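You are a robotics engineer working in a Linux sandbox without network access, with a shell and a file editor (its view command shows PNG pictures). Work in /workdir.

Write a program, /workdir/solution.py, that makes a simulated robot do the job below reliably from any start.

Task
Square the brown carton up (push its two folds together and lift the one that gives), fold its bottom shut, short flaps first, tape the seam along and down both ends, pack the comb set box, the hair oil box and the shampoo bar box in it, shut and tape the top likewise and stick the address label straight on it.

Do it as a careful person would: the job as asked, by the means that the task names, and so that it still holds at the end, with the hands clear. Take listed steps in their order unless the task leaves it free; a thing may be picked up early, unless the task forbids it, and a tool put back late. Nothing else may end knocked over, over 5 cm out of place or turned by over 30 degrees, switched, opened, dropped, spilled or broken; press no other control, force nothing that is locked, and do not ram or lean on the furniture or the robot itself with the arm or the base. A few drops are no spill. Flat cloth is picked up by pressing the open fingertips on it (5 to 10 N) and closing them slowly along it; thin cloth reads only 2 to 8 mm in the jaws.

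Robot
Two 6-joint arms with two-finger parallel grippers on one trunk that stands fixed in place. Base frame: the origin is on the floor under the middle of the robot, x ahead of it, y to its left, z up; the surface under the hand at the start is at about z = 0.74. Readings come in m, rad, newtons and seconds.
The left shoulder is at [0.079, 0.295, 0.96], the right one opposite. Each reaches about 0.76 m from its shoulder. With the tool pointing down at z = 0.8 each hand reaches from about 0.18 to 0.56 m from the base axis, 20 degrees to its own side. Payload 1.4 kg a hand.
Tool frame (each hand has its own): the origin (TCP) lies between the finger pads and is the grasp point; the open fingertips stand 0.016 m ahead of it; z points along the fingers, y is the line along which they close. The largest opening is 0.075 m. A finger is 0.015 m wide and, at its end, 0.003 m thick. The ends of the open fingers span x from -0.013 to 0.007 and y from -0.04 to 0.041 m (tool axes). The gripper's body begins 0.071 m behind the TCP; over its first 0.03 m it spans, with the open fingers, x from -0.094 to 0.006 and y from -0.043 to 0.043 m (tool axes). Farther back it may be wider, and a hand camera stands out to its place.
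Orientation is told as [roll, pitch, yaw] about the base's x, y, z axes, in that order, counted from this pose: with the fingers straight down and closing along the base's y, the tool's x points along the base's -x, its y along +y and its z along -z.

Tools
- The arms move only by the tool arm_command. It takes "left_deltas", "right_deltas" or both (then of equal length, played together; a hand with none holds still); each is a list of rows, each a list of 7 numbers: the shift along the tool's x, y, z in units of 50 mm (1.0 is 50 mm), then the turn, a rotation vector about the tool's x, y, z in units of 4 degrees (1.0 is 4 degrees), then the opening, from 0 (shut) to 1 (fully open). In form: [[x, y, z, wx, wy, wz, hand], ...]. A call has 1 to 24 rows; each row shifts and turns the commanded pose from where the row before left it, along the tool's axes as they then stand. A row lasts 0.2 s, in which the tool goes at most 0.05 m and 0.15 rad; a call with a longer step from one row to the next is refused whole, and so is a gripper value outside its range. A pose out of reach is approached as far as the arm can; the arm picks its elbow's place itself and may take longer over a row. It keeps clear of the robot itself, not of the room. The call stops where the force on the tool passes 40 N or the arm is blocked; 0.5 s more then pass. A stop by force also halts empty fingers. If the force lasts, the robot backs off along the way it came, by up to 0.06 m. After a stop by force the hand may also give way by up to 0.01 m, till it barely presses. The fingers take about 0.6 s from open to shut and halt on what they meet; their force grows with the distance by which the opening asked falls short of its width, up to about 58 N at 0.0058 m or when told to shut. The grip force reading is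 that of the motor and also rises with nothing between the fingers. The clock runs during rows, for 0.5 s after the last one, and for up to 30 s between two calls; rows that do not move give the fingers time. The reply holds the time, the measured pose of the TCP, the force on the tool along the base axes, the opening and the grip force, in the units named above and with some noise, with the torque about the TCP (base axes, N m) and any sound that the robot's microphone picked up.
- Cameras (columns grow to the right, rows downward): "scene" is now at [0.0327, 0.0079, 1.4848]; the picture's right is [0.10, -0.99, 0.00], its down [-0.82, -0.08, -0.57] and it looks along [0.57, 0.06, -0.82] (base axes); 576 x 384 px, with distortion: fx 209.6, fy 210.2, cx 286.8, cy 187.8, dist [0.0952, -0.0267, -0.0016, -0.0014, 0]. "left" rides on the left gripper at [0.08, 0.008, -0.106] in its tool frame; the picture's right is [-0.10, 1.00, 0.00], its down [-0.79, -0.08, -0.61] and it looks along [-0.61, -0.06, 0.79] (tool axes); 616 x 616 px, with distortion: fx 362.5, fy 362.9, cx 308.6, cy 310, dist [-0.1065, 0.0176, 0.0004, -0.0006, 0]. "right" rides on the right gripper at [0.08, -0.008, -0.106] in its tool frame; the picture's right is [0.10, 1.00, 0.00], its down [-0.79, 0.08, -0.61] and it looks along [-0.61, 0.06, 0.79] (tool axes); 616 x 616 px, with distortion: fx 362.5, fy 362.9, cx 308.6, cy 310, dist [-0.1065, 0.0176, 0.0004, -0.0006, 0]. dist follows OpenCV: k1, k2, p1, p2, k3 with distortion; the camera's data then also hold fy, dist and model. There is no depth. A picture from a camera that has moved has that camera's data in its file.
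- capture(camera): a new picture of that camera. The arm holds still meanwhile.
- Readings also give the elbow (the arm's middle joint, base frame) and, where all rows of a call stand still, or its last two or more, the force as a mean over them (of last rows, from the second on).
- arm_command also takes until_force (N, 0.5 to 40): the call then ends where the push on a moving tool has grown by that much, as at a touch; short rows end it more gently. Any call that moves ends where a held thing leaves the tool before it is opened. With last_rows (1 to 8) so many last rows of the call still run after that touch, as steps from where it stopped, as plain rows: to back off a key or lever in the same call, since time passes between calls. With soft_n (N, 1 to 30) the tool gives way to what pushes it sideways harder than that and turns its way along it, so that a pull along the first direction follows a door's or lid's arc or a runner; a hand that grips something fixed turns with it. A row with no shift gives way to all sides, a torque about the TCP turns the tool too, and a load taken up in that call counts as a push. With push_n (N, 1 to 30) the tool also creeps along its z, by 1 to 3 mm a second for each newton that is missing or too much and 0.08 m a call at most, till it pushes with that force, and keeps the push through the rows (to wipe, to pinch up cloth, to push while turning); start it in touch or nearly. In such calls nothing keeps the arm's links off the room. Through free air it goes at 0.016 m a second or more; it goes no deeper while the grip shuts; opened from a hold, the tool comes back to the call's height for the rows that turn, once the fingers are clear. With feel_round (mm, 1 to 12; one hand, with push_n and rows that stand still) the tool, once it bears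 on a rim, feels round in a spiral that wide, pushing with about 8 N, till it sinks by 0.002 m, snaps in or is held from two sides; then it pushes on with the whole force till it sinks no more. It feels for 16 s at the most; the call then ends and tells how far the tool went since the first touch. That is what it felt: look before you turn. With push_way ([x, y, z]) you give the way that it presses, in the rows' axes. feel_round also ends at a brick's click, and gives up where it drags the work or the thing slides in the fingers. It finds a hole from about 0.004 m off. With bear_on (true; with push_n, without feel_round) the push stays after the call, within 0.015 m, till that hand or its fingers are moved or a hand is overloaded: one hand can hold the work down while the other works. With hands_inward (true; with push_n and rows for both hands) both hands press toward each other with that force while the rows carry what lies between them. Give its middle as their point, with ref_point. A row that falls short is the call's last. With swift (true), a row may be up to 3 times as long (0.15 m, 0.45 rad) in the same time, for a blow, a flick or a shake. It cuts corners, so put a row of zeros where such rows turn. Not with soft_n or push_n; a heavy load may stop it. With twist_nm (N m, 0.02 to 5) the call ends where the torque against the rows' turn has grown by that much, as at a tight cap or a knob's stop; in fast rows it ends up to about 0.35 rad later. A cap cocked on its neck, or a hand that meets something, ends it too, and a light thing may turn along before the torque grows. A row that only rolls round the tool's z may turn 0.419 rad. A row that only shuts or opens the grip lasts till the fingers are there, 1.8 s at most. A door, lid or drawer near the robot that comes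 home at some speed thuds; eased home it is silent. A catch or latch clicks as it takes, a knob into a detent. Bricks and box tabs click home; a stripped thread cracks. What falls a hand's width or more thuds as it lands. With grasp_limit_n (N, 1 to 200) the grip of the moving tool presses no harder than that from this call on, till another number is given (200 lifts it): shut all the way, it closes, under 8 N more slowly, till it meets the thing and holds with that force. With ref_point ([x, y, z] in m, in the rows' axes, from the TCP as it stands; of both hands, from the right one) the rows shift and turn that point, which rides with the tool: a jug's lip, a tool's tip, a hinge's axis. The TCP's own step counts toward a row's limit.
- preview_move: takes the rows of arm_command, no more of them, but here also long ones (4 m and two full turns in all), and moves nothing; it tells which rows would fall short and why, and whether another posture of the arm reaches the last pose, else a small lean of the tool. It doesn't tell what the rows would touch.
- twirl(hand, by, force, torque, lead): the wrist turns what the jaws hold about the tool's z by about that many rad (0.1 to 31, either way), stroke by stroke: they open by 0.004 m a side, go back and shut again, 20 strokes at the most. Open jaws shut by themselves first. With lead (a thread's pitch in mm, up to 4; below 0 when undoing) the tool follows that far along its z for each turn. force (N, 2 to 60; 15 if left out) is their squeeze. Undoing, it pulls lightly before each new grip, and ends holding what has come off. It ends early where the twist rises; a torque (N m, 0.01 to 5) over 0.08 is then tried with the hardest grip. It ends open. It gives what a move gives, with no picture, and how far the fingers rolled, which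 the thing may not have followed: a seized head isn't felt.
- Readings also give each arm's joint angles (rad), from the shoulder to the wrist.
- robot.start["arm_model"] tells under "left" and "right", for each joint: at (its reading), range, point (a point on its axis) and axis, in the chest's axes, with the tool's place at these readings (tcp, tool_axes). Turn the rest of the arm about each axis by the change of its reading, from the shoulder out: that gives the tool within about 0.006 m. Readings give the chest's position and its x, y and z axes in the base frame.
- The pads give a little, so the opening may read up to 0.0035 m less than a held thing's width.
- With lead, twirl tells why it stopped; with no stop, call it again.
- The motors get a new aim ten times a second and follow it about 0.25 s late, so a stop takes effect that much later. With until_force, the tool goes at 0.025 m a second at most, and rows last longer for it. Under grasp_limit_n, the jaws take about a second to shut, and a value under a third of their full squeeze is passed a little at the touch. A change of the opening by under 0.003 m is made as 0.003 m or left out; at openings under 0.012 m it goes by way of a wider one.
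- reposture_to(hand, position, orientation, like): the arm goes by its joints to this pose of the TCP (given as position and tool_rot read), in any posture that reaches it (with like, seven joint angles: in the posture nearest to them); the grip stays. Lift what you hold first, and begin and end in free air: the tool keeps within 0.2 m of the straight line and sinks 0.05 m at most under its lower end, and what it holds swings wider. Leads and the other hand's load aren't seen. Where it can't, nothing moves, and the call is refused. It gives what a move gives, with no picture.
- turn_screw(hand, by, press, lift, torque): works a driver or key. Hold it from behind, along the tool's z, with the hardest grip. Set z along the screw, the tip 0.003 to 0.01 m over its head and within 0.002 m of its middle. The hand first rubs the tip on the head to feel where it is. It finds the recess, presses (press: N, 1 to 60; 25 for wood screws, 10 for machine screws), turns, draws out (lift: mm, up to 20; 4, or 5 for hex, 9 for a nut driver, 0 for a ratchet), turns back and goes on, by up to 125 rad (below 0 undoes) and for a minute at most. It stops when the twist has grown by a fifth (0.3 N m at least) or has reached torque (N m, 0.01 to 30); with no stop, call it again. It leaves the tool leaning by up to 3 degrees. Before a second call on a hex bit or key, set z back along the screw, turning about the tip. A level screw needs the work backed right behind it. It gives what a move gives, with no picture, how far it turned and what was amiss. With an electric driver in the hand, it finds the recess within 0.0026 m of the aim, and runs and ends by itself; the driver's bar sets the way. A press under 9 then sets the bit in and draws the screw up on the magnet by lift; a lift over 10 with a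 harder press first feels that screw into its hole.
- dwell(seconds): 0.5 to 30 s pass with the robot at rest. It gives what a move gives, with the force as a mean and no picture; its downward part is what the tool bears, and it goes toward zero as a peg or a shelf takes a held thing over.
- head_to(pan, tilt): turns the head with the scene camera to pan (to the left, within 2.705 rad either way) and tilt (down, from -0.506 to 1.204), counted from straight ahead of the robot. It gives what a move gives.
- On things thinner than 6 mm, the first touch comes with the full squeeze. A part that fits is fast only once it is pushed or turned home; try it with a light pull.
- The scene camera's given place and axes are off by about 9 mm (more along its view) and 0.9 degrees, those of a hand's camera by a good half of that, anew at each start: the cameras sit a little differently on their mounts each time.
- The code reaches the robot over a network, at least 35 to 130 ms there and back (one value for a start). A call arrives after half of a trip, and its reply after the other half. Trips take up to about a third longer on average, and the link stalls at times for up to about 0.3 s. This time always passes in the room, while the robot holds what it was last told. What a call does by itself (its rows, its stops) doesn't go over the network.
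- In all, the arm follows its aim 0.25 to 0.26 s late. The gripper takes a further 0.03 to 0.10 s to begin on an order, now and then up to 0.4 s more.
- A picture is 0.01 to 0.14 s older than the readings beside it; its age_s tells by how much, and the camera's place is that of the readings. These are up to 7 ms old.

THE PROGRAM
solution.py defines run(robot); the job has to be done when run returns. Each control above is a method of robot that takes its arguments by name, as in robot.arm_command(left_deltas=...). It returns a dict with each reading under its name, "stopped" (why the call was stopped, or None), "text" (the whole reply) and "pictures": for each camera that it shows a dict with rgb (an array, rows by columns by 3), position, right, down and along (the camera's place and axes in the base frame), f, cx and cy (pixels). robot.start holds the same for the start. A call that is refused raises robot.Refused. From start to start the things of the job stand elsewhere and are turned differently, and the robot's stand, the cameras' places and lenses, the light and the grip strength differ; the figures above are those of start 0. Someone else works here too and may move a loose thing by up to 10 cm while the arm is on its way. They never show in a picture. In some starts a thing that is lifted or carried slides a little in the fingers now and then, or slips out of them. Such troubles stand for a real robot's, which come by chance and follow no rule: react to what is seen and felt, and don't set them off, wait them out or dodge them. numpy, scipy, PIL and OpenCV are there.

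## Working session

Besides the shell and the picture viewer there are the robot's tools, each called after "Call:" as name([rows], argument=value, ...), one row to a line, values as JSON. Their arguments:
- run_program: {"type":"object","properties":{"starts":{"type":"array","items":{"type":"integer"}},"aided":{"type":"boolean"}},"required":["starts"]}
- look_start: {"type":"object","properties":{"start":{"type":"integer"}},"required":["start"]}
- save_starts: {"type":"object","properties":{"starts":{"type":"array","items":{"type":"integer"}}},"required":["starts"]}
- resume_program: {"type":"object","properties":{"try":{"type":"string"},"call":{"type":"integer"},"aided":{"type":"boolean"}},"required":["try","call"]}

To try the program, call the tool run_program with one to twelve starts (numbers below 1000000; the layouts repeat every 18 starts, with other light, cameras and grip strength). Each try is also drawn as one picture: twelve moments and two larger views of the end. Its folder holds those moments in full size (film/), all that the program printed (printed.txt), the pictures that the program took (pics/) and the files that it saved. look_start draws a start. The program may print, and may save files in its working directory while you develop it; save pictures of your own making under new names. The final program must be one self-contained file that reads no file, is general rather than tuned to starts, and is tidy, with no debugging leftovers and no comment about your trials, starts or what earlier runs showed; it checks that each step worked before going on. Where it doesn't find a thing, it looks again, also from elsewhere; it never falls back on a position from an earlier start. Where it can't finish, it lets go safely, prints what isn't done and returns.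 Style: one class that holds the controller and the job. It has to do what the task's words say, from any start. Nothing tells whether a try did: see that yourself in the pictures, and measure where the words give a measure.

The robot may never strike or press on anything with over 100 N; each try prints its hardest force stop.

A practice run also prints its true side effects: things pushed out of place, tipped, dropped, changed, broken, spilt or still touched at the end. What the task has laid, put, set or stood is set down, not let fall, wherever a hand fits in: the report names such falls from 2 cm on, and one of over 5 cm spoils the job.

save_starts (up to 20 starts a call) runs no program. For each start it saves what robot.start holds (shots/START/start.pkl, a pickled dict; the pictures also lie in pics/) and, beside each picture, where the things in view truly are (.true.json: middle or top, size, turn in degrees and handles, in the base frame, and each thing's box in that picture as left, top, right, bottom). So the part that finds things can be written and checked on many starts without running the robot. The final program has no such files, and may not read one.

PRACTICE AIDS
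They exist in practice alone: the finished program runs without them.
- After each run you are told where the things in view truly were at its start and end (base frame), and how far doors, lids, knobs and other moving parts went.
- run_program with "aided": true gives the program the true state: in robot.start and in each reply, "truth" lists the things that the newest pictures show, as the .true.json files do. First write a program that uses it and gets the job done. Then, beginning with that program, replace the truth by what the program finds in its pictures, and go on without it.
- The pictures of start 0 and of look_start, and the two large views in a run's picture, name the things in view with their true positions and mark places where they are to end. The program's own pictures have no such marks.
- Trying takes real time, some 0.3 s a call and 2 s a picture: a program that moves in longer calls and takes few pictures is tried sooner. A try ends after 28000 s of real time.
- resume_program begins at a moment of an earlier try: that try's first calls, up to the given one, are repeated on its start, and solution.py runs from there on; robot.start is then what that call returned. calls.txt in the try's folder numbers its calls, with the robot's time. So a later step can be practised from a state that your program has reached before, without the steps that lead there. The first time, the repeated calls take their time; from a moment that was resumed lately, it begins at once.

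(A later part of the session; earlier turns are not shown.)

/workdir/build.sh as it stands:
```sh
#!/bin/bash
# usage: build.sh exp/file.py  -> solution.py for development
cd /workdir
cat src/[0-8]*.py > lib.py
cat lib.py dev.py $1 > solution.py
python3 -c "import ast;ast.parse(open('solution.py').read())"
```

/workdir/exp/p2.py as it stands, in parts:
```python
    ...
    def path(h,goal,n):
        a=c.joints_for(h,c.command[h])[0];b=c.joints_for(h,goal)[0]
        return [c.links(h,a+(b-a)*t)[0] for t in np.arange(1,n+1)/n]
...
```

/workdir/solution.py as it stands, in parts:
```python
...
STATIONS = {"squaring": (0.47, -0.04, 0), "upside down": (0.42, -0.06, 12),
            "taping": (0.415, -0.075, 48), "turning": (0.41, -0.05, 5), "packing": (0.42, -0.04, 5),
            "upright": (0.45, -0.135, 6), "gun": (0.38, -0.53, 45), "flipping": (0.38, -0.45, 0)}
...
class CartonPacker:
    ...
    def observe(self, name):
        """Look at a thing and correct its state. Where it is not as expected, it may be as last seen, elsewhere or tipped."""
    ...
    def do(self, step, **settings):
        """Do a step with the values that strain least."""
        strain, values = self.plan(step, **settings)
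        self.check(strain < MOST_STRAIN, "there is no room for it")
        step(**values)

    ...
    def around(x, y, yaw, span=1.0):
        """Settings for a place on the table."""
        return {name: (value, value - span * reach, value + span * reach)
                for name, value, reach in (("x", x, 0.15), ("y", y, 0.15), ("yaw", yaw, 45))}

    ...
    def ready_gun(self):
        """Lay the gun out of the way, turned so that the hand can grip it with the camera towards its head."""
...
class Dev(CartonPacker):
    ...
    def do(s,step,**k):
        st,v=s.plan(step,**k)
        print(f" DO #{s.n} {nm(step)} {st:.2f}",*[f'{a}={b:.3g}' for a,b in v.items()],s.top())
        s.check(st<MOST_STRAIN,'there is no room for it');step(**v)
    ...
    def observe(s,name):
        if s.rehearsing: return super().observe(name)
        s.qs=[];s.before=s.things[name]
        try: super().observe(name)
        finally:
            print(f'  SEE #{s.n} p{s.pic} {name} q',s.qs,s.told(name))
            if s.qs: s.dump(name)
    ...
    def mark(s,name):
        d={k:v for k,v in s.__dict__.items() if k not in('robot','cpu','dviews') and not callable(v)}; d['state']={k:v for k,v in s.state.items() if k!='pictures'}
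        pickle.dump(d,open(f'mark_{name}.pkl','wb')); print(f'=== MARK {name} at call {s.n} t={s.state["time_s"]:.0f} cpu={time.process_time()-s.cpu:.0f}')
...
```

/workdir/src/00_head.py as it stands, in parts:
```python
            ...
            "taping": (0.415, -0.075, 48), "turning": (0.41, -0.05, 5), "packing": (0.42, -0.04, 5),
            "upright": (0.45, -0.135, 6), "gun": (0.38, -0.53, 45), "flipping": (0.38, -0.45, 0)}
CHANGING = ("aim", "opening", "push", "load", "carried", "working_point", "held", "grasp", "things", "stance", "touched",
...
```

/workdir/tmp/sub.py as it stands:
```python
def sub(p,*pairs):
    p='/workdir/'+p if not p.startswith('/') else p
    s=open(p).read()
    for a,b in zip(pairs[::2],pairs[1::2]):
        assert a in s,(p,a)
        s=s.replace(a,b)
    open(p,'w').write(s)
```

```bash
cd /workdir && cat src/60_job.py src/90_run.py; cat dev.py
```

```text
    # ------------------------------------------------------------------ the job

    def back_off(self):
        """After trouble: stop pushing, let go of what is not meant to be carried and lift the hands."""
        with contextlib.suppress(Failed):
            self.move(*[(self.tool(h), 0 * Z) for h in HANDS])
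            self.wait(1)
        for h in HANDS:
            if self.held[h] not in (None, "label") and self.width(h) < 0.008:
                self.lost = self.held[h]
                self.hold(h, None)
            with contextlib.suppress(Failed):
                if not self.held[h] and self.opening[h] < self.width(h) - 0.001:
                    self.grip(h, min(self.width(h) + 0.012, FULL_OPENING))
                if self.aim[h][2, 3] < 1.05:
                    self.move(**{h: shifted(self.aim[h] @ pose(-0.03 * Z * (not self.held[h])), (0.07 if self.held[h] else 0.02) * Z)}, speed=0.5)

    def clear_up(self):
        """Set down what the hands still hold, and look where a thing that slipped from them has got to."""
        for h in HANDS:
            if self.held[h] not in (None, "label"):
                self.withdraw(self.centre("carton"))
                self.put_back(h)
        lost, self.lost = self.lost, None
        if lost:
            self.observe(lost)

    def until(self, done, what, step, name="carton"):
        """Try a step, looking at a thing after each time, till it is done."""
        for tried in range(TRIES + 1):
            try:
                if tried:
                    self.clear_up()
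                    self.observe(name)
                if done():
                    return
                if tried < TRIES:
                    step()
            except Failed as trouble:
                print(f"Trouble in trying to {what}: {trouble}.")
                self.back_off()
        raise Failed(f"could not {what}")

    def bring_gun(self, place, span, then):
        """Move the gun to about a place where the next step can follow. If it has fallen on its back, flip it first."""
        def moved(end, x, y, yaw, lean, tilt, **values):
            self.move_gun(end, x, y, yaw, lean, tilt)
            if self.rehearsing:
                then(**values)

        leans = {}
        if abs(self.things["gun"][3]) > 90:
            leans = {"first": (0, -25, 40), "last": (20, -25, 50)}
            strain, flip, values = self.choose([functools.partial(self.flip_gun, end) for end in (0, 180)], **leans)
            if strain < 2:
                return flip(**values)
            place, span, then = STATIONS["flipping"], 1.0, functools.partial(self.flip_gun, 0)
        moves = [functools.partial(moved, end) for end in (0, 180)]
        settings = {**self.around(*place, span), "lean": (5, -25, 55), "tilt": (0, -25, 25), **leans}
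        strain, move, _ = self.choose(moves, **settings)
        if strain > MOST_STRAIN / 2:
            self.make_room(move, self.things["carton"][[0, 1, 5]], **settings)
        self.do(move, **settings)

    def ready_gun(self):
        """Lay the gun out of the way, turned so that the hand can grip it with the camera towards its head."""
        def ready():
            x, y, _, roll, _, _ = self.things["gun"]
            return self.gun_home and abs(roll) < 90 and np.all(np.abs((x, y) - np.array(STATIONS["gun"][:2])) < 0.18) and self.plan(take)[0] < 2

        take = functools.partial(self.take_gun, *TAPING_GRIP)
        self.observe("gun")
        self.until(ready, "lay the gun ready", lambda: self.bring_gun(STATIONS["gun"], 1.0, take), "gun")

    def square_up(self):
        settings = {"along": (-0.042, -0.09, 0.05), "tilt": (25, 10, 30), "lean": (28, 0, 40), "pitch": (48, 44, 61), "swing": (10, 0, 35)}
        held = []

        def whole(**values):
            self.open_up(133, **values)
            self.withdraw(self.centre("carton"))
            self.stand_up(*STATIONS["upside down"], 35)

        def attempt():
            corner = self.angle("corner")
            to = np.clip(held[-1] * 90 / corner, held[-1] + 3, 146) if held and corner > 70 else 133
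            if corner < 20:
                self.make_room(whole, STATIONS["squaring"], **settings)
            self.do(functools.partial(self.open_up, to), **settings)
            held.append(to)

        self.observe("carton")
        self.until(lambda: self.angle("corner") > 86, "square the carton up", attempt)

    def stand_on_top(self):
        def attempt():
            self.do(self.stand_up, **self.around(*STATIONS["upside down"], 0.5), swing=(30, 10, 60))

        self.until(lambda: self.stance == "upside down", "stand the carton on its top", attempt)

    def shut(self):
        """Fold the four upper flaps in, the short ones first."""
        start, short = STATIONS[self.stance], {"along": (0.01, 0, 0.02), "tilt": (28, 18, 34)}
        near, far = {"tilt": (76, 68, 85)}, {"tilt": (50 if self.stance == "upright" else 70, 35, 85), "lean": (15, 10, 28)}

        def whole(along, tilt, near_tilt, far_tilt, lean):
            for step, *values in ((self.bend_flap, "left", 46, along, tilt), (self.bend_flap, "right", 46, along, tilt),
                                  (self.shut_near, near_tilt), (self.shut_far, far_tilt, lean)):
                step(*values)
                self.withdraw(self.centre("carton"))

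        def crease(name):
            self.work(functools.partial(self.bend_flap, name, 46), start, **short)
            self.creased.add(name)

        self.creased = set()
        self.make_room(whole, start, **short, near_tilt=near["tilt"], far_tilt=far["tilt"], lean=far["lean"])
        for name in HANDS:
            self.until(lambda: name in self.creased, f"bend the {name} flap", functools.partial(crease, name))
        self.until(lambda: min(self.angle("left"), self.angle("right")) > 55 and self.angle("near") > 30, "fold the short flaps",
                   lambda: self.work(self.shut_near, start, **near))
        self.until(lambda: self.angle("far") > 30, "fold the far flap", lambda: self.work(self.shut_far, start, **far))

    def tape(self):
        slopes, tried = {"midway": (-0.045, -0.07, -0.03), "slope": (89, 84, 100)}, []

        def armed(**values):
            self.hold("right", "gun", self.place("gun") @ pose(GRIP, down(*TAPING_GRIP)))
            self.tape_seam(6.5, **values)

        def attempt():
            self.make_room(armed, STATIONS["taping"], **slopes)
            self.ready_gun()
            self.take_gun(*TAPING_GRIP)
            tried.append(min(6.5 + 0.7 * len(tried), 8))
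            self.do(functools.partial(self.tape_seam, tried[-1]), **slopes)

        self.until(lambda: tried and self.tape_is_on(), "tape the seam", attempt)
        self.bend(near=90, far=90)
        if self.stance == "upside down":
            self.ready_gun()

    def turn_upright(self):
        def roll(**place):
            self.roll_over(**place)
            if self.rehearsing and self.stance != "upright":
                self.roll_over(**place)

        self.until(lambda: self.stance == "upright", "turn the carton over", lambda: self.do(roll, **self.around(*STATIONS["turning"], 0.6)))

    def pack(self, name):
        settings = {"along": (0, -0.015, 0.015), "lean": (16, 6, 24), "tilt": (0, 0, 15)}
        hooks = ({"by": (0.05, 0.035, 0.06), "pitch": (45, 35, 60)}, {"by": (0.03, 0.02, 0.045), "pitch": (128, 120, 140)})
        start, tried = STATIONS["packing"], []

        def whole(**values):
            self.take_box(name, **values)
            self.stow_box(name)

        def drawn(by, pitch, **values):
            self.draw_box(name, by, pitch)
            self.take_box(name, **values)

        def attempt():
            tried.append(name)
            self.observe(name)
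            direct = self.station(functools.partial(self.take_box, name), start, **settings)[0]
            if direct > 0.7:
                strains = [self.station(drawn, start, **hook, **settings)[0] for hook in hooks]
                if min(strains) + 0.7 < direct:
                    hook = hooks[np.argmin(strains)]
                    self.make_room(drawn, start, **hook, **settings)
                    values = self.plan(drawn, **hook, **settings)[1]
                    self.draw_box(name, values["by"], values["pitch"])
                    self.observe(name)
            self.make_room(whole, start, **settings)
            neighbour = next((n for n in BOXES if WALL[name] > 0 > WALL[n] and n in self.things), None)
            if neighbour and self.plan(whole, **settings)[0] > 3:
                return self.pack(neighbour)
            self.do(whole, **settings)

        if name in self.things:
            self.until(lambda: tried and self.packed_share(name) > 0.25, f"pack the {name}", attempt)
            del self.things[name]

    def return_gun(self):
        self.observe("gun")
        self.until(lambda: np.all(np.abs(wrapped(self.things["gun"][[0, 1, 5, 3]] - (*self.gun_home, 0))) < (0.022, 0.022, 12, 90)),
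                   "put the gun back", lambda: self.bring_gun(self.gun_home, 0.1, lambda: None), "gun")

    def label(self):
        settings, pressed = {"pitch": (25, 18, 40), "swing": (0, -50, 50)}, []

        def whole(**values):
            self.take_label(**values)
            self.lay_label()

        def on_top():
            return self.things["label"][2] > self.rim()[2, 3] - 0.01

        self.observe("label")
        self.note_feeder()
        self.until(on_top, "stick the label on",
                   lambda: self.do(self.lay_label) if self.held["left"] else self.work(whole, STATIONS["taping"], **settings), "label")
        self.until(lambda: pressed, "press the label on", lambda: pressed.append(self.do(self.press_label)))
        self.observe("label")
        label = inverse(self.rim()) @ self.place("label")
        self.check(abs(wrapped(yaw_of(label), 90)) < 6 and np.all(np.abs(label[:2, 3]) < (0.05, 0.06)), "the label is not straight on the top")

    def stages(self):
        return [("lay the gun ready", self.ready_gun), ("square the carton up", self.square_up),
                ("stand it on its top", self.stand_on_top), ("fold its bottom shut", self.shut), ("tape its bottom", self.tape),
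                ("turn it over", self.turn_upright), *[(f"pack the {name}", functools.partial(self.pack, name)) for name in BOXES],
                ("fold its top shut", self.shut), ("tape its top", self.tape), ("put the gun back", self.return_gun),
                ("stick the label on straight", self.label)]

    def run(self):
        undone = [("find the things", self.survey)] + self.stages()
        try:
            while undone:
                undone[0][1]()
                del undone[0]
        except Exception as trouble:
            print(f"Giving up: {trouble}.")
            print("Not done: " + "; ".join(what for what, _ in undone) + ".")
            for step in [self.back_off, self.clear_up] + [self.return_gun] * bool(self.gun_home) + [lambda: self.withdraw(self.centre("carton"))]:
                    step()
        else:
            print("The carton is packed, taped and labelled.")


def run(robot):
    CartonPacker(robot).run()

# ---- development wrapper: logging, marks
import pickle, time, os, sys, traceback
np.set_printoptions(precision=3, suppress=True, linewidth=220, legacy='1.25')
LOG=open('log.txt','w',buffering=1)
def print(*a):
    LOG.write(' '.join(map(str,a))+'\n')
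def nm(f): return getattr(f,'__name__',None) or f.func.__name__+str(tuple(round(a,3) if isinstance(a,float) else a for a in f.args))
def caller(skip=('judge','move','travel','both','sweep','stand','play','call','wait','grip','settle','dwell','follow','send')):
    f=sys._getframe(2)
    while f.f_code.co_name in skip: f=f.f_back
    return f'{f.f_code.co_name}+{f.f_lineno-f.f_code.co_firstlineno}'
TRUE={'carton':'brown carton','label':'address label','gun':'red tape gun'}
class Dev(CartonPacker):
    where={}
    def __init__(s, robot):
        s.n=0; s.pic=0; s.truth={}; s.cpu=time.process_time(); s.stage=0
        if 'RESUME' in globals():
            s.robot=robot; s.state=robot.start
            s.restore(RESUME); s.pic=0
        else: super().__init__(robot)
    def call(s,name,**k):
        if s.rehearsing: return s.state
        r=super().call(name,**k); s.n+=1
        if name=='reposture_to': print(f'   #{s.n} REGAIN',k['hand'])
        if name=='capture': s.pic+=1
        if r['stopped'] or 'out of reach' in r['text']: print(f'   #{s.n} STOP',caller(),str(r['stopped'])[:150],[l[:170] for l in r['text'].split('\n') if 'out of reach' in l],{h:(np.linalg.norm(s.command[h][:3,3]-s.reading(h)[:3,3]).round(3)) for h in HANDS})
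        for l in r['text'].split('\n'):
            if l.startswith('heard'): print(f'     ~#{s.n}',caller(),l[:90])
        if r.get('truth'): s.truth.update({x['name']:{**x,'call':s.n} for x in r['truth']})
        return r
    def play(s,rows):
        super().play(rows)
        w=caller()
        if not w.startswith(('withdraw','survey')): print(f'       .#{s.n}',w,*[f"{h[0]} miss {(s.miss(h)*1e3).round(0)} F {felt(s,h)} w {s.width(h)*1e3:.0f}" for h in rows])
    def strain(s,w,m,c):
        if s.tolerated==np.inf and max(0,1-m/c)**2>s.strains.get(w,0): s.where[w]=caller()
        super().strain(w,m,c)
    def top(c): return ' '.join(f"{'-'.join(k) if isinstance(k,tuple) else k}={v:.1f}@{c.where.get(k)}" for k,v in sorted(c.strains.items(),key=lambda t:-t[1]) if v>.15)
    def do(s,step,**k):
        st,v=s.plan(step,**k)
        print(f" DO #{s.n} {nm(step)} {st:.2f}",*[f'{a}={b:.3g}' for a,b in v.items()],s.top())
        s.check(st<MOST_STRAIN,'there is no room for it');step(**v)
    def told(s,name):
        t=s.truth.get(TRUE.get(name,name));x=s.things[name]
        out=f'{x[:2]} {x[5]:.1f} '+(str(x[6:].round(0)) if name=='carton' else '')
        if not t or t['call']<s.n-3: return out+' (no truth)'
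        c=np.array(t['centre'][:2]);yaw=t['yaw']+(0 if name=='gun' else 90)
        if name=='carton':
            T=s.truth;W=[v['now'] if 'back' not in n else 180-v['now'] for n,v in T.items() if n.endswith('wall') and v['call']>=s.n-3]
            if s.stance!='lying': c=min((c+k*(rot(Z,yaw)@X)[:2]*.085 for k in(1,-1)),key=lambda p:np.linalg.norm(p-x[:2]))
            out+=f" TRUE W={W[0] if W else -1:.0f} "+' '.join(sorted(f"{''.join(w[0] for w in n.split()[2:4])}={v['now']:.0f}" for n,v in T.items() if n.endswith('flap') and abs(v['now'])>.5))
        return out+f" off {((x[:2]-c)*1e3).round(0)} {wrapped(x[5]-yaw,180):.1f} tilt {t['tilt']}"+(f" z {t['centre'][2]} mine {x[2:5]} {x[6:]}" if name!='carton' and (t['tilt']>5 or x[3]) else '')
    def locate(s,name,views):
        s.q=super().locate(name,views);s.qs.append(round(s.q,2));s.dviews=views;return s.q
    def dump(s,name):
        pickle.dump(({k:getattr(s,k) for k in('things','fixtures','errors','table_corner','stance','table_colour','held','colours')},s.before,[{k:v for k,v in w.items() if k not in('rgb','valid','clear')} for w in s.dviews],s.pic),open(f'obs_{s.n}.pkl','wb'))
    def observe(s,name):
        if s.rehearsing: return super().observe(name)
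        s.qs=[];s.before=s.things[name]
        try: super().observe(name)
        finally:
            print(f'  SEE #{s.n} p{s.pic} {name} q',s.qs,s.told(name))
            if s.qs: s.dump(name)
    def glance(s,name):
        if s.rehearsing: return
        s.qs=[];s.before=s.things[name]
        try: super().glance(name)
        finally: print(f'    glance #{s.n} p{s.pic} {name} q',s.qs,s.told(name));s.dump(name)
    def tape_contrast(s):
        r=super().tape_contrast();print(f'  TAPE #{s.n} p{s.pic}',' '.join('.' if np.isinf(x) else f'{x*100:.0f}' for x in np.concatenate(r)));return r
    def packed_share(s,name):
        r=super().packed_share(name);print(f'  PACKED #{s.n}',name,round(r,2));return r
    def mark(s,name):
        d={k:v for k,v in s.__dict__.items() if k not in('robot','cpu','dviews') and not callable(v)}; d['state']={k:v for k,v in s.state.items() if k!='pictures'}
        pickle.dump(d,open(f'mark_{name}.pkl','wb')); print(f'=== MARK {name} at call {s.n} t={s.state["time_s"]:.0f} cpu={time.process_time()-s.cpu:.0f}')
    def restore(s,what):
        run_,name=what.split()
        s.__dict__.update(pickle.load(open(f'/workdir/runs/{run_}/mark_{name}.pkl','rb')))
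        for k in BOXES:
            if k in s.things and len(s.things[k])==6: s.things[k]=np.r_[s.things[k],BOXES[k]];s.last_seen[k]=s.stance,s.things[k]
    drops=[]
    def send(s,deltas,sent=None):
        super().send(deltas,sent)
        if s.rehearsing or not s.drops: return
        stage,name,k=s.drops[0];h='right' if name=='gun' else 'left'
        s.carry=getattr(s,'carry',0)+1 if s.held[h]==name and s.stage>=stage else 0
        if s.carry>=k:
            s.drops=s.drops[1:];print(f'  DROP #{s.n}',name,caller())
            super().send({h+'_deltas':[[0]*6+[.9]]});s.wait(2);super().send({h+'_deltas':[[0]*7]});s.opening[h]=0;s.carry=0
            raise Failed('let fall on purpose')
def felt(c,h):
    """force that the working point exerts, from the springs' deflection"""
    q=c.joints_for(h,c.reading(h))[0];qc=c.joints_for(h,c.command[h])[0]
    tau=(qc-q)*JOINT_STIFFNESS-c.torques(h,q,(c.load[h][0]*Z,c.load[h][1]))
    J=np.column_stack([c.torques(h,q,(e,c.working_point[h])) for e in np.eye(3)]);w=1/(JOINT_FRICTION*JOINT_STIFFNESS)
    return np.linalg.lstsq(J*w[:,None],tau*w,rcond=None)[0].round(0)
def torque(c,h):
    q=c.joints_for(h,c.reading(h))[0];qc=c.joints_for(h,c.command[h])[0];f,P,A=c.links(h,q)
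    return ' T '+str(np.linalg.solve(np.hstack([np.cross(A,f[:3,3]-P),A]),(qc-q)*JOINT_STIFFNESS)[3:].round(2))
def job(c,last=99):
    if 'RESUME' not in globals():
        c.survey();print(list(c.fixtures));c.mark(0)
    for i,(what,st) in enumerate(c.stages()):
        if c.stage<=i<last: st();c.stage=i+1;c.mark(i+1)
def run(robot):
    try: experiment(Dev(robot))
    except Failed as e: print('FAILED',e)
    except Exception: print('CRASH',traceback.format_exc())
def resync(c,run_,call):
    c.__dict__.update(pickle.load(open(f'/workdir/runs/{run_}/obs_{call}.pkl','rb'))[0]);c.state=c.robot.start;c.n=call
    for h in HANDS: c.command[h]=c.reading(h);c.aim[h]=c.tool(h);c.drag[h]=np.zeros(6);c.push[h]=np.zeros(3);c.opening[h]=c.width(h);c.regain_command(h)
```

```bash
cd /workdir && cat src/40_square.py src/45_flaps.py; ls exp | tail -30; cat exp/r.py exp/all.py; cat tmp/dg.py
```

```text
    # ------------------------------------------------------------------ moving the carton

    def sliding(self):
        """The step that slides the carton as it now is, and that step's settings."""
        if self.stance == "lying":
            return self.slide_flat, {"along": (0, -0.09, 0.09), "tilt": (14, 10, 30), "lean": (10, -20, 35)}
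        return self.slide_standing, {"left": (0, -40, 60), "right": (45, -40, 60)}

    def slide_flat(self, x, y, yaw, along, tilt, lean):
        """Push the flat carton's two folds together and, so held, slide it to another place."""
        start, goal = self.place("carton"), on_table(x, y, yaw)
        places = [blend(start, goal, t) for t in (0.25, 0.5, 0.75, 1)]

        def fold(side, frame, gap=0.0, height=0.0025, force=0.0):
            point = (along, side * (LENGTH / 2 + 0.003 + gap) - WIDTH * (side < 0), height)
            return touch(frame, point, rot(X, -side * tilt) @ down(0, lean), -side * force * Y, finger=side)

        self.touched = ("carton",)
        self.sweep("carton", *places)
        for h in HANDS:
            self.travel(h, fold(SIDE[h], start, 0.008, 0.07)[0], FULL_OPENING)
        self.glance("carton")
        self.both(lambda s: fold(s, start, 0.008, 0.02))
        self.settle(*HANDS)
        self.both(lambda s: [fold(s, start, 0.007), fold(s, start), fold(s, start, force=5)], 0.3)
        self.stand("carton", goal)
        self.both(lambda s: [fold(s, place, 0, 0.014, 6) for place in [start] + places] + [fold(s, goal, 0, 0.006, 6)], 0.4)
        self.both(lambda s: [fold(s, goal, 0, 0.006), fold(s, goal, 0.007, 0.007), fold(s, goal, 0.008, 0.06)], 0.6)

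    @staticmethod
    def end_wall(side, frame, x, z, gap, force, lean, lift=0.0):
        """Waypoint with closed fingertips at one of the carton's end walls."""
        rotation = rot(Y, -lean) @ (rot(X, -45) @ down(-12) if side > 0 else rot(X, 34) @ down(-26))
        return touch(frame, (x, side * (LENGTH / 2 + 0.0035 + gap), z), rotation, (0, -side * force, lift))

    def clamp(self, wall):
        """Close in on the carton from both ends; wall(side, gap, force) gives the waypoints."""
        self.touched = ("carton",)
        for h in HANDS:
            self.travel(h, wall(SIDE[h], 0.035, 0)[0], 0.0)
        self.glance("carton")
        self.both(lambda s: wall(s, 0.015, 0))
        self.settle(*HANDS)
        self.both(lambda s: wall(s, 0.002, 0), 0.3)
        self.both(lambda s: wall(s, 0.002, CLAMP), 0.5)
        self.check(abs((self.miss("left") - self.miss("right")) @ self.place("carton")[:3, 1]) < 0.012, "the carton is not between the hands")

    def slide_standing(self, x, y, yaw, left, right):
        """Hold the carton between two fingertips and slide it to another place."""
        start, height = self.place("carton"), self.rim()[2, 3] - TABLE - 0.03
        goal = on_table(x, y, yaw + np.clip(yaw - yaw_of(start), -2.5, 2.5) * (self.stance == "upright"))
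        places = [blend(start, goal, t) for t in (0.25, 0.5, 0.75, 1)]

        def wall(side, gap, force, frame=start, up=0.0):
            return self.end_wall(side, frame, 0, height + up, gap, force, left if side > 0 else right)

        self.sweep("carton", *places)
        self.clamp(wall)
        self.stand("carton", goal)
        self.both(lambda s: [wall(s, 0.002, CLAMP, place, 0.003) for place in places]
                  + [wall(s, 0.002, CLAMP, goal), wall(s, 0.002, 0, goal)], 0.5)
        self.both(lambda s: wall(s, 0.035, 0, goal))

    # ------------------------------------------------------------------ squaring up

    def pin_lip(self, lip):
        """Press on the strip by which the lower layer stands out. Its height is felt against the table's."""
        def press(x):
            self.move(left=lip(x, 0.005, 8), speed=0.25)
            return apply(self.tool("left"), TIP)[2] - TABLE

        table = press(-0.144)
        for x, rise in ((-0.131, 0.0075), (-0.128, 0.009), (-0.125, 0.006), (-0.122, 0.0105)):
            height = 0.01 if self.rehearsing else table + rise
            self.move(left=[shifted(self.aim["left"], 0.008 * Z), (lip(x - 0.013, height)[0], 0 * Z)], speed=0.5)
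            self.settle("left", tolerance=0.0008)
            self.move(left=lip(x, height), speed=0.25)
            if 0.0012 < press(x) - table < 0.0052 or self.rehearsing:
                return
        raise Failed("the lower layer is not under the finger")

    def open_up(self, to, along, tilt, lean, pitch, swing):
        """Pin the lower layer, push the right fold towards the left one and lift it.

        Then, with the fingers astride that fold, hold the walls well past square, so that they spring back to square.
        """
        carton, start = self.place("carton"), self.angle("corner")

        def lip(x, z, force=0.0):
            return touch(carton, (x, -0.02, z), tool_axes(rot(Y, pitch) @ rot(Z, -swing) @ X, Y), -force * Z)

        def fold(angle, gap=0.0, up=0.0):
            point = (along, -LENGTH / 2 - gap, up) + rot(X, -angle) @ (-0.157 * Y)
            return touch(carton, point, rot(X, tilt) @ down(0, lean), finger=-1)

        def astride(angle, force=0.0, gap=0.0, up=0.0):
            over = 0.072 - 0.013 * np.tan(np.radians(angle - 90)) - gap
            point = (along, over - LENGTH / 2, 0.007 + up) + rot(X, -angle) @ (-WIDTH * Y)
            return touch(carton, point, rot(X, 10) @ down(0, min(lean, 25)), -force * Z, finger=1)

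        self.touched = ("carton",)
        if start < 75:
            start *= start > 10
            self.travel("left", lip(-0.147, 0.04)[0], 0.0)
            self.travel("right", fold(start, 0.023, 0.07)[0], FULL_OPENING)
            self.glance("carton")
            self.move(lip(-0.144, 0.012), fold(start, 0.023, 0.02))
            self.settle(*HANDS)
            self.pin_lip(lip)
            self.move(right=[fold(start, 0.022, 0.004), fold(start, 0.007, 0.004)], speed=0.25)
            self.move(right=[fold(a) for a in (5, 12, 25, 45, 60, 75, 90, 100) if a > start], speed=0.4)
            self.bend(corner=100)
            self.move(right=[astride(100), astride(100, 4)], speed=0.4)
            self.move(left=[lip(-0.14, 0.018), lip(-0.15, 0.04)])
        else:
            self.travel("right", astride(start, 0, 0.012, 0.05)[0], FULL_OPENING)
            self.glance("carton")
            self.move(right=[astride(start, 0, 0.012, 0.003), astride(start), astride(start, 4)], speed=0.4)
        self.move(right=[astride(a, f) for a, f in zip(np.linspace(self.angle("corner"), to, 5)[1:], (4, 3, 2, 1))], speed=0.4)
        self.bend(corner=to)
        self.sweep("carton", carton)
        self.wait(15)
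        self.bend(corner=SPRING * to)
        self.move(right=[astride(a, 0, 0, 0.002) for a in np.linspace(to, 100, 4)] + [astride(85, 0, 0, 0.01), astride(85, 0, 0.01, 0.05)], speed=0.4)

    # ------------------------------------------------------------------ turning the carton

    def stand_up(self, x, y, yaw, swing):
        """Take the lying carton by its uppermost bottom flap and stand it on its top flaps."""
        start, goal = self.place("carton") @ pose(0.135 * X), on_table(x, y, yaw) @ pose(-0.0865 * X)
        stages = [(start, 16, 0), (blend(start, goal, 0.2), 25, 0.02), (goal, 50, 0.02), (goal, 70, 0.015)]

        def flap(foot, turn, slope, back=0.0, up=0.0):
            hinge = foot @ pose(rot(Y, turn) @ (-0.185, 0, 0.1715) + up * Z, rot(Y, slope))
            return hinge @ pose(-(0.062 + back) * X, rot(Y, -90) @ down(90) @ rot(Y, -swing))

        self.touched = ("carton",)
        self.sweep("carton", *[foot @ pose(up * Z, rot(Y, turn)) @ pose(-0.135 * X) for foot, turn, up in stages])
        self.travel("right", flap(start, 0, 16, 0.05), FULL_OPENING)
        self.glance("carton")
        self.settle("right")
        self.move(right=flap(start, 0, 16), speed=0.5)
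        self.settle("right")
        self.grip("right", 0.0, 30)
        self.stance = "upside down"
        self.stand("carton", on_table(x, y, yaw))
        self.move(right=[flap(foot, turn, turn, up=up) for foot, turn, up in stages], speed=0.6)
        self.move(right=[(flap(goal, 70, 70), -2 * Z), flap(goal, 80, 72), flap(goal, 90, 74), 0 * Z], speed=0.4)
        self.grip("right", 0.05)
        self.move(right=[flap(goal, 90, 68, 0.015), flap(goal, 90, 55, 0.02, 0.05), flap(goal, 90, 50, 0.02, 0.08)])

    def roll_over(self, x, y, yaw):
        """Hold the carton between two fingertips, near its closed end, and roll it away by a quarter turn.

        The stages give its turn from upside down, where the edge that it rests on is and how hard the hands bear down.
        """
        length, goal, first = HEIGHT + FLAP + 0.001, on_table(x, y, yaw), self.stance == "upside down"
        halfway = pose((0.01 - length / 2) * X)
        stages = [(0, .0865, 0), (10, .05, 0), (20, .01, 0), (32, -.03, 0), (42, -.03, 1), (52, -.03, 1), (62, -.03, 1),
                  (72, -.03, 0), (81, -.03, 0), (90, -.03, 0), (90.1, .01, 0)] if first else \
                 [(90.1, .01, 0), (91, .01, 3), (100, .01, 3), (110, .01, 3), (120, .01, 2.5), (130, .01, 2), (140, 0, 0),
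                  (150, -.02, 0), (165, -.05, 0), (180, -.0865, 0)]
        rolled = [pose(pivot * X, rot(Y, turn)) @ pose((-0.0865, 0, -length * (turn > 90))) for turn, pivot, _ in stages]
        start = self.place("carton") @ (np.eye(4) if first else inverse(halfway))

        def wall(side, gap, force, frame=start, stage=0, up=0.0):
            (turn, _, press), (out, _, height) = stages[stage], apply(rolled[stage], (-0.066, 0, 0.164))
            return self.end_wall(side, frame, out, height + up, gap, force, (side < 0) * np.interp(turn, (90, 180), (50, 15)), -press)

        turning, own = [blend(start, goal, t) for t in (0.25, 0.5, 0.75, 1)], inverse(start @ rolled[0]) @ self.place("carton")
        self.sweep("carton", *[frame @ rolled[0] @ own for frame in turning], *[goal @ frame @ own for frame in rolled[1::2]])
        self.clamp(wall)
        self.stance = "on its side" if first else "upright"
        self.bend(corner=90, near=0, left=0, far=0, right=0)
        self.stand("carton", goal @ halfway if first else goal)
        self.both(lambda s: [wall(s, 0.002, CLAMP, place, 0, 0.004 * first) for place in turning], 0.5)
        self.both(lambda s: [wall(s, 0.002, CLAMP, goal, i) for i in range(1, len(stages))] + [wall(s, 0.002, 0, goal, -1)], 0.5)
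        self.both(lambda s: wall(s, 0.03, 0, goal, -1, 0.01))

    # ------------------------------------------------------------------ folding the flaps

    def hinge(self, name, angle):
        """Frame on a flap's crease: z runs along the flap as it stands at an angle, x towards its inner side."""
        frame, size = self.parts("carton")[(ANGLES[name] - ANGLES["near"]) * (2 if self.stance == "upright" else 3)]
        return frame @ pose(size[2] / 2 * Z, rot(Y, angle))

    def on_flap(self, name, angle, rotation, force, along, radius, off):
        """Waypoint with closed fingertips on the outside of a flap; the rotation is in the carton's axes."""
        hinge = self.hinge(name, angle)
        return tip_at(apply(hinge, (-off, along, radius)), self.place("carton")[:3, :3] @ rotation), force * hinge[:3, 0]

    def bend_flap(self, name, to, along, tilt):
        """Pinch a flap and bend it in, bearing down so that the carton stays put. A new crease is stiff."""
        hand, side, start = "right" if name in HANDS else "left", 1 if name in ("near", "right") else -1, self.angle(name)

        def pinch(angle, back=0.0):
            return self.hinge(name, angle) @ pose((0, side * along, 0.063), rot(X, -side * tilt) @ down(-90 * side)) @ pose(-back * Z)

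        self.touched = ("carton",)
        self.travel(hand, pinch(start, 0.05), 0.05)
        self.glance("carton")
        self.settle(hand)
        self.move(**{hand: pinch(start)}, speed=0.6)
        self.settle(hand)
        self.move(**{hand: 0.015})
        self.grip(hand, 0.0, 30)
        self.check(0.001 < self.width(hand) < 0.007, f"the {name} flap is not between the fingers")
        angles = np.linspace(start, to, 7)
        self.follow(hand, [[-5 * Z]] + [[pinch(a) for a in angles[i:i + 2]] for i in (1, 3, 5)], 0.025, f"the {name} flap jams", 0.6)
        self.wait(5 if to > 60 else 1)
        self.bend(**{name: 0.56 * to})
        self.move(**{hand: [pinch(0.75 * to), (pinch(0.57 * to), 0 * Z)]})
        self.grip(hand, 0.03)
        self.move(**{hand: pinch(0.57 * to, 0.06)})

    def shut_near(self, tilt):
        """Push both short flaps deep into the carton, so that they spring back to level, and bend the near flap in.

        Where packed things stop the right short flap, the right hand holds it down till the near flap lies on it.
        """
        packed = self.stance == "upright"
        deepest = {1: 149, -1: 118 if packed else 149}

        def flap(side, angle, force=0.0, x=0.0, radius=0.065, off=0.005):
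            rotation = rot(Y, -np.interp(angle, (0, 90), (22, 12))) @ down(-90 * side, np.interp(angle, (90, 156), (35, 16)))
            return self.on_flap(HANDS[side < 0], angle, rotation, force, side * x, radius, off)

        def leave(side):
            return [flap(side, a) for a in (135, 120, 105, 90, 70, 50)] + [flap(side, 10, 0, 0, 0.1, 0.03)]

        self.touched = ("carton",)
        for h in HANDS:
            self.travel(h, flap(SIDE[h], 10, 0, 0, 0.1, 0.03)[0], 0.0)
        self.glance("carton")
        self.both(lambda s: flap(s, 10, off=0.01))
        self.settle(*HANDS)
        self.both(lambda s: [flap(s, min(a, deepest[s]), min(a / 30, 4)) for a in np.linspace(30, 149, 10)], 0.6)
        self.wait(8)
        self.bend(left=93, right=93)
        self.move(leave(1), [flap(-1, 105, 2), flap(-1, 98, 2, 0.03)] if packed else leave(-1))
        self.bend_flap("near", 80, 0.106, tilt)
        if packed:
            self.move(right=[(shifted(self.aim["right"], 0.01 * Z), 0 * Z), shifted(self.aim["right"], (0, -0.02, 0.1))], speed=0.6)

    def shut_far(self, tilt, lean):
        """Bend the far flap in while the right hand presses the near one flat, out of the other hand's way."""
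        start = self.angle("near")

        def press(angle, force=0.0, off=0.0):
            return self.on_flap("near", angle, rot(Y, -lean) @ down(90, lean), force, -0.07, 0.055, 0.003 + off)

        self.touched = ("carton",)
        self.travel("right", shifted(press(start, off=0.015)[0], 0.04 * Z), 0.0)
        self.glance("carton")
        self.move(right=press(start, off=0.012))
        self.move(right=[press(a, f) for a, f in zip(np.linspace(start, 90, 5), (0, 2, 4, 5, 6))], speed=0.5)
        self.bend(near=90)
        self.bend_flap("far", 80, 0.106, tilt)
        self.bend(near=50)
        self.move(right=[press(90), press(70), press(48), press(48, off=0.02), shifted(press(48, off=0.02)[0], 0.04 * Z)], speed=0.6)
g2.py
g3.py
p1.py
p2.py
r.py
s1.py
s2.py
s3.py
sv.py
t1.py
t2.py
t3.py
t4.py
t5.py
t6.py
t7.py
t8.py
t9.py
u1.py
u2.py
u3.py
u4.py
u5.py
u6.py
v1.py
v2.py
w1.py
x1.py
y1.py
y2.py
RESUME='078_start44 12'
def experiment(c): job(c)
def experiment(c): job(c)
import sys;sys.path.insert(0,'/workdir/tmp')
from dry import *
def flipdry(s,*a,**k):
    if not s.rehearsing: print('   flip',a,{n:round(v) for n,v in k.items()},s.things['gun'][[0,1,5]])
    CartonPacker.flip_gun(s,*a,**k)
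Dry.flip_gun=flipdry
if sys.argv[1]=='scan':
  for run in ('078_start44','078_start36','078_start33'):
    c=marked(run,4);c.stand('carton',on_table(*STATIONS['taping']));print(run,c.table_corner[:2,3],yaw_of(c.table_corner).round(),[(k,v[0][:2,3],np.round(v[1],2)) for k,v in c.fixtures.items() if 'cloth' in k])
    for yaw in range(-180,180,30):
        def st(x,y,yaw,**v): c.stand('gun',c.frame_of([x,y,TABLE+GUN_HEIGHT,180,0,yaw]));c.flip_gun(0,**v)
        s,v=c.plan(st,x=(.38,.2,.6),y=(-.42,-.65,-.2),yaw=(yaw,yaw-15,yaw+15),first=(0,-25,40),last=(20,-25,50));print('  ',round(s,2),np.array(list(v.values())),top(c))
else:
  rng=np.random.default_rng(int(sys.argv[1]))
  for i in range(int(sys.argv[2])):
    run=rng.choice(['078_start44','078_start36','078_start33','078_start30','078_start41']);c=marked(run,4);c.stand('carton',on_table(*STATIONS['taping']));c.quiet=0
    while 1:
        f=rng.integers(2);c.things['gun']=np.array([rng.uniform(.35,.66),rng.uniform(-.5,-.15),TABLE+f*GUN_HEIGHT,180*f,0,rng.uniform(-180,180)])
        if c.rehearse(lambda:c.stand('gun',c.place('gun')),{})<1: break
    print(run,c.things['gun']);t=time.time()
    try: c.ready_gun()
    except (Failed,RuntimeError) as e: print('   FAILED',e)
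    print(f'   {time.time()-t:.0f}s')
```

```bash
cd /workdir && python3 - <<'E'
import sys;sys.path.insert(0,'tmp')
from sub import sub
sub('src/00_head.py','"flipping": (0.38, -0.45, 0)','"flipping": (0.36, -0.42, 30)')
sub('src/60_job.py','"last": (20, -25, 50)','"last": (30, -25, 50)')
E
./build.sh exp/all.py; (timeout 560 python3 -u tmp/dg.py 0 10 2>&1 | cut -c1-200 | tail -70)
```

```text
078_start41 [   0.434   -0.486    0.797  180.       0.    -174.05 ]
   flip (180,) {'first': 14, 'last': 50} [   0.434   -0.486 -174.05 ]
   1s
078_start44 [  0.558  -0.43    0.797 180.      0.    159.161]
   moved(180,) 0.09 {'x': 0.354, 'y': -0.441, 'yaw': 40.0, 'lean': 23.0, 'tilt': 7.0, 'first': -1.0, 'last': 30.0}  6s
   flip (0,) {'first': 0, 'last': 30} [ 0.354 -0.441 40.032]
   moved(180,) 0.00 {'x': 0.303, 'y': -0.464, 'yaw': 42.0, 'lean': 4.0, 'tilt': -0.947}  2s
   18s
078_start36 [  0.383  -0.28    0.74    0.      0.    153.776]
   moved(180,) 0.00 {'x': 0.38, 'y': -0.53, 'yaw': 45.0, 'lean': 5.0, 'tilt': 0.0}  0s
   1s
078_start36 [  0.646  -0.325   0.74    0.      0.    -26.918]
   moved(0,) 0.00 {'x': 0.38, 'y': -0.53, 'yaw': 45.0, 'lean': 18.0, 'tilt': 0.0}  0s
   0s
078_start33 [  0.639  -0.46    0.797 180.      0.     82.445]
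   moved(0,) 0.00 {'x': 0.346, 'y': -0.424, 'yaw': 35.0, 'lean': 4.0, 'tilt': -16.0, 'first': -0.829, 'last': 31.0}  2s
   flip (0,) {'first': 0, 'last': 30} [ 0.346 -0.424 35.18 ]
   moved(180,) 0.00 {'x': 0.307, 'y': -0.507, 'yaw': 43.0, 'lean': 4.0, 'tilt': -0.74}  1s
   9s
078_start41 [  0.65   -0.495   0.797 180.      0.    130.91 ]
   moved(180,) 0.02 {'x': 0.364, 'y': -0.47, 'yaw': 52.0, 'lean': 48.0, 'tilt': -0.708, 'first': -0.375, 'last': 31.0}  4s
   flip (0,) {'first': 0, 'last': 30} [ 0.364 -0.47  51.568]
   11s
078_start44 [  0.638  -0.477   0.797 180.      0.    122.874]
   moved(180,) 0.04 {'x': 0.346, 'y': -0.449, 'yaw': 47.0, 'lean': 37.0, 'tilt': -11.0, 'first': -0.811, 'last': 30.0}  5s
   flip (0,) {'first': 0, 'last': 30} [ 0.346 -0.449 47.212]
   moved(180,) 0.00 {'x': 0.311, 'y': -0.455, 'yaw': 43.0, 'lean': 5.0, 'tilt': -3.0}  1s
   17s
078_start30 [  0.457  -0.349   0.74    0.      0.    167.782]
   moved(180,) 0.00 {'x': 0.38, 'y': -0.482, 'yaw': 45.0, 'lean': 5.0, 'tilt': 0.0}  0s
   1s
078_start44 [ 0.389 -0.399  0.74   0.     0.    31.004]
   0s
078_start36 [  0.601  -0.304   0.797 180.      0.    -76.168]
   moved(0,) 0.00 {'x': 0.365, 'y': -0.411, 'yaw': 30.0, 'lean': 7.0, 'tilt': 9.0, 'first': 2.0, 'last': 37.0}  1s
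   flip (0,) {'first': -6, 'last': 34} [ 0.365 -0.411 30.415]
   moved(180,) 0.00 {'x': 0.38, 'y': -0.53, 'yaw': 45.0, 'lean': 5.0, 'tilt': 0.0}  0s
   5s
```

```bash
cd /workdir && cat tmp/dry.py; cat tmp/ob.py; cat v.sh l.sh
```

```text
# offline run of the whole job on the model: python3 tmp/dry.py layouts [stages]
import sys,json,glob,pickle,time,os;sys.path.insert(0,'/workdir')
from lib import *
np.set_printoptions(precision=3,suppress=True,linewidth=220,legacy='1.25')
def nm(f): return getattr(f,'__name__',None) or f.func.__name__+str(tuple(round(a,3) if isinstance(a,float) else a for a in f.args))
def top(c): return ' '.join(f"{'-'.join(k) if isinstance(k,tuple) else k}={v:.1f}@{c.where.get(k)}" for k,v in sorted(c.strains.items(),key=lambda t:-t[1]) if v>.15)
class Dry(CartonPacker):
    quiet=.5
    def call(s,*a,**k): return s.state
    def play(s,rows):
        for h in rows: s.opening[h],s.push[h],s.aim[h]=rows[h][-1]
    where={}
    def strain(s,w,m,c):
        if s.tolerated==np.inf and max(0,1-m/c)**2>s.strains.get(w,0):
            f=sys._getframe(1)
            while f.f_code.co_name in('judge','move','travel','both','sweep','follow','stand'): f=f.f_back
            s.where[w]=f'{f.f_code.co_name}+{f.f_lineno-f.f_code.co_firstlineno}'
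        super().strain(w,m,c)
    def way(s,h,goal,op):
        t=time.time();r=super().way(h,goal,op)
        if r is None or time.time()-t>3:
            f=sys._getframe(2);P=[s.aim[h]]+list(s.by_joints(h,s.motor_angles(h,s.aim[h]),s.motor_angles(h,goal)));B=[s.balls(h,p,op) for p in P];o=HANDS[h=='left'];o=s.balls(o,s.aim[o],s.opening[o])
            G={'arms':[s.gap_between(b,o)-.012 for b in B],'body':[s.body_gap(h,p,b) for p,b in zip(P,B)],**{n:[(distances(b[0],*solids(x))-b[1][:,None]).min() for b in B] for n,x in s.obstacles().items()}}
            print('   NO WAY' if r is None else '   slow way',h,f'{f.f_code.co_name}+{f.f_lineno-f.f_code.co_firstlineno}',{k:np.array([g[0],min(g),g[-1]]) for k,g in G.items() if min(g)<.025},round(s.reach(h,[s.aim[h]]),2),round(s.reach(h,[goal]),2),f'{time.time()-t:.0f}s')
        return r
    def settle(s,*a,**k): pass
    def miss(s,h): return 0*Z
    def tool(s,h): return s.aim[h]
    def pin_lip(s,lip):
        with contextlib.suppress(Failed) if not s.rehearsing else contextlib.nullcontext(): super().pin_lip(lip)
    def check(s,c,m):
        if 'fingers' not in m: super().check(c,m)
    def observe(s,n): s.withdraw(s.centre(n))
    def glance(s,n): pass
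    def tape_is_on(s): return True
    def packed_share(s,n): return s.things[n][2]>TABLE+s.size(n)[2]/2+.004
    def regain_command(s,h): pass
    def back_off(s): raise RuntimeError('gave up')
    def do(s,step,**k):
        t=time.time();st,v=s.plan(step,**k)
        if st<s.quiet and ('slide' in nm(step) or nm(step)=='turn'): print('  ',nm(step)[:5],np.array([v['x'],v['y'],v['yaw']]))
        if st>=s.quiet: print(f"   {nm(step)} {st:.2f}",{a:round(b,3 if abs(b)<1 else 0) for a,b in v.items()},top(s),f'{time.time()-t:.0f}s')
        step(**v)
    def station(s,step,start,**k):
        t=time.time();r=super().station(step,start,**k)
        if r[0]>=s.quiet: print(f'     station {nm(step)} {r[0]:.2f}',np.array(r[1]),top(s),f'{time.time()-t:.0f}s')
        return r
def sized(c):
    for k in BOXES:
        if k in c.things: c.things[k]=np.r_[c.things[k][:6],BOXES[k]]
    return c
def layout(n):
    class R: start=pickle.load(open(f'/workdir/shots/{n}/start.pkl','rb'))
    c=Dry(R);f=sorted(glob.glob(f'/workdir/tmp/lay_{n}.pkl'))
    if f:
        d=pickle.load(open(f[0],'rb'));c.__dict__.update({k:d[k] for k in('things','fixtures','errors','table_corner')})
    else:
        T={t['name']:t for f in glob.glob(f'/workdir/shots/{n}/pics/*.true.json') for t in json.load(open(f))['things']}
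        b=T['brown carton'];c.things['carton']=np.r_[b['centre'][:2],TABLE,0,0,b['yaw']+90,2,0,0,0,0];C=c.place('carton')
        g=T.get('red tape gun',dict(centre=apply(C,(0,-.37,0)),yaw=b['yaw']+90));c.things['gun']=np.r_[g['centre'][:2],TABLE,0,0,g['yaw']]
        for k in[*BOXES,'label']: t=T[k if k!='label' else 'address label'];c.things[k]=np.r_[t['centre'],0,0,t['yaw']+90]
        c.note_feeder();c.table_corner=pose((0,0,0))@C@pose((-.19,.48,0))
        c.fixtures['table']=c.table_corner @ pose((1, -1, -0.1)), (2.02, 2, 0.2);c.fixtures['wall']=c.table_corner @ pose((0, 0.1, 0)), (4, 0.2, 2)
        c.fixtures['leaflet']=C@pose((.29,-.19,0),rot(Y,18))@pose((.04,0,.1425)),(.09,.44,.285)
    for h in HANDS: c.aim[h]=c.true_pose(h,np.radians(REST))
    return sized(c)
def marked(run,k):
    class R: start=pickle.load(open(f'/workdir/shots/{int(run.split("start")[1])%18}/start.pkl','rb'))
    c=Dry(R);d=pickle.load(open(f'/workdir/runs/{run}/mark_{k}.pkl','rb'));d.pop('state');c.__dict__.update(d);c.leeway=.012;return sized(c)
if __name__=='__main__' and ':' in sys.argv[1]:
    for it in sys.argv[1].split(','):
        run,k=it.split(':');k=int(k);run=run if '_' in run else '076_start'+run;c=marked(run,k);print(run,k,c.things['carton'][[0,1,5]]);t=time.time()
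        if len(sys.argv)>3: c.quiet=float(sys.argv[3])
        try:
            for what,st in c.stages()[k:int(sys.argv[2])]: st()
        except (Failed,RuntimeError) as e: print('   FAILED in',what,e)
        print(f'   {time.time()-t:.0f}s')
elif __name__=='__main__':
    for n in map(int,sys.argv[1].split(',')):
        c=layout(n);print('LAYOUT',n,c.things['carton'][[0,1,5]],'gun',c.things['gun'][[0,1,5]]);t=time.time()
        if len(sys.argv)>3: c.quiet=float(sys.argv[3])
        try:
            for what,st in c.stages()[:int(sys.argv[2]) if len(sys.argv)>2 else None]: st()
        except (Failed,RuntimeError) as e: print('   FAILED in',what,e)
        print(f'   {time.time()-t:.0f}s')
# saved observations of a run: c,views,before = obs(run,call)
import sys;sys.path.insert(0,'/workdir/tmp')
from sv import *
import re
def obs(run,call):
    d=f'/workdir/runs/{run}';A,before,V0,last=pickle.load(open(f'{d}/obs_{call}.pkl','rb'));n=int(run.split('start')[1])
    class R_: start=pickle.load(open(f'/workdir/shots/{n%18}/start.pkl','rb'))
    c=CartonPacker(R_);m=pickle.load(open(sorted(glob.glob(d+'/mark_*.pkl'))[0],'rb'));c.mount=m['mount'];c.chest=m['chest'];c.__dict__.update(A)
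    fs=sorted([f for f in glob.glob(d+'/pics/*.png') if '/000_' not in f],key=lambda f:int(f.split('/')[-1].split('_')[0]))
    V=[{**c.as_view(v['camera'],load(f)),**v} for v,f in zip(V0,fs[last-len(V0):last])]
    return c,V,before
def seen(run,name='carton',kind='SEE'):
    return [(int(re.search(r'#(\d+)',l)[1]),l.strip()) for l in open(f'/workdir/runs/{run}/log.txt') if l.strip().startswith(kind) and f' {name} q' in l and 'q []' not in l]
def show(c,V,names=None,w=420,cols=3):
    ims=[cv2.resize(overlay(c,v,names),(w,w*v['rgb'].shape[0]//v['rgb'].shape[1]),interpolation=cv2.INTER_AREA) for v in V]
    ims=[np.pad(i,((0,w-len(i)),(0,0),(0,0))) for i in ims];ims+=[ims[0]*0]*(-len(ims)%cols)
    cv2.imwrite('/workdir/tmp/m.png',np.vstack([np.hstack(ims[i:i+cols]) for i in range(0,len(ims),cols)])[...,::-1])
def surveyed(run):
    d=f'/workdir/runs/{run}';n=int(run.split('start')[1])
    class R_: start=pickle.load(open(f'/workdir/shots/{n%18}/start.pkl','rb'))
    c=CartonPacker(R_);m=pickle.load(open(d+'/mark_0.pkl','rb'));c.__dict__.update({k:m[k] for k in('mount','chest','things','fixtures','errors','table_corner','table_colour')})
    fs=sorted([f for f in glob.glob(d+'/pics/*.png') if '/000_' not in f],key=lambda f:int(f.split('/')[-1].split('_')[0]))[:m['pic']];V=[]
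    for f in fs:
        v=c.as_view(f.split('_')[-1][:-4],load(f));q=v.get('q',V and V[-1].get('q'));v['arms']={h:(q,.075) for h in HANDS};V.append(v)
    return c,V
#!/bin/bash
# v.sh cols width items...  ; item = pic number (14), fN = film moment, 'hands' = all hand pics, 'scenes'; RUN=dir to choose the run
d=${RUN:-$(ls -d /workdir/runs/* | tail -1)}; c=$1; w=$2; shift 2; rm -f /workdir/tmp/m.png; fs=()
for i in "$@"; do
 case $i in
  f*) fs+=($d/film/$(printf %02d ${i#f})_*.png);;
  p*) fs+=($(ls $d/pics/*.png | grep -v /000_ | sort -t/ -k1,1V | sort -V | sed -n "${i#p}p"));;
  hands) fs+=($(ls $d/pics/*_left.png $d/pics/*_right.png 2>/dev/null| grep -v /000_));;
  scenes) fs+=($(ls $d/pics/*_scene.png | grep -v /000_));;
  *) fs+=($(ls $d/pics/$(printf %03d $i)_*.png));;
 esac
done
python3 /workdir/tmp/mont.py $c $w "${fs[@]}"
#!/bin/bash
# l.sh run [from to]: log without / with per-move detail
f=/workdir/runs/$1/log.txt
if [ -z "$2" ]; then grep -v '^       \.' $f | cut -c1-${W:-200}; else awk -v a=$2 -v b=$3 'match($0,/#[0-9]+/){n=substr($0,RSTART+1,RLENGTH-1)+0} n>=a&&n<=b' $f | sed 's/^ *//' | cut -c1-${W:-200}; fi
```

```bash
cd /workdir && cat > exp/r.py <<'E'
RESUME='078_start44 1'
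def experiment(c):
    c.observe('gun')
    leans={"first": (0, -25, 40), "last": (30, -25, 50)}
    c.do(functools.partial(c.move_gun,180), **c.around(*STATIONS['flipping'],.2), lean=(5,-25,55), tilt=(0,-25,25))
    c.observe('gun')
    c.do(functools.partial(c.flip_gun,0),**leans)
    c.mark('flipped')
    c.ready_gun()
    c.mark('back')
E
./build.sh exp/r.py && python3 -c "import ast;ast.parse(open('/workdir/solution.py').read())" && echo ok
```

```text
ok
```

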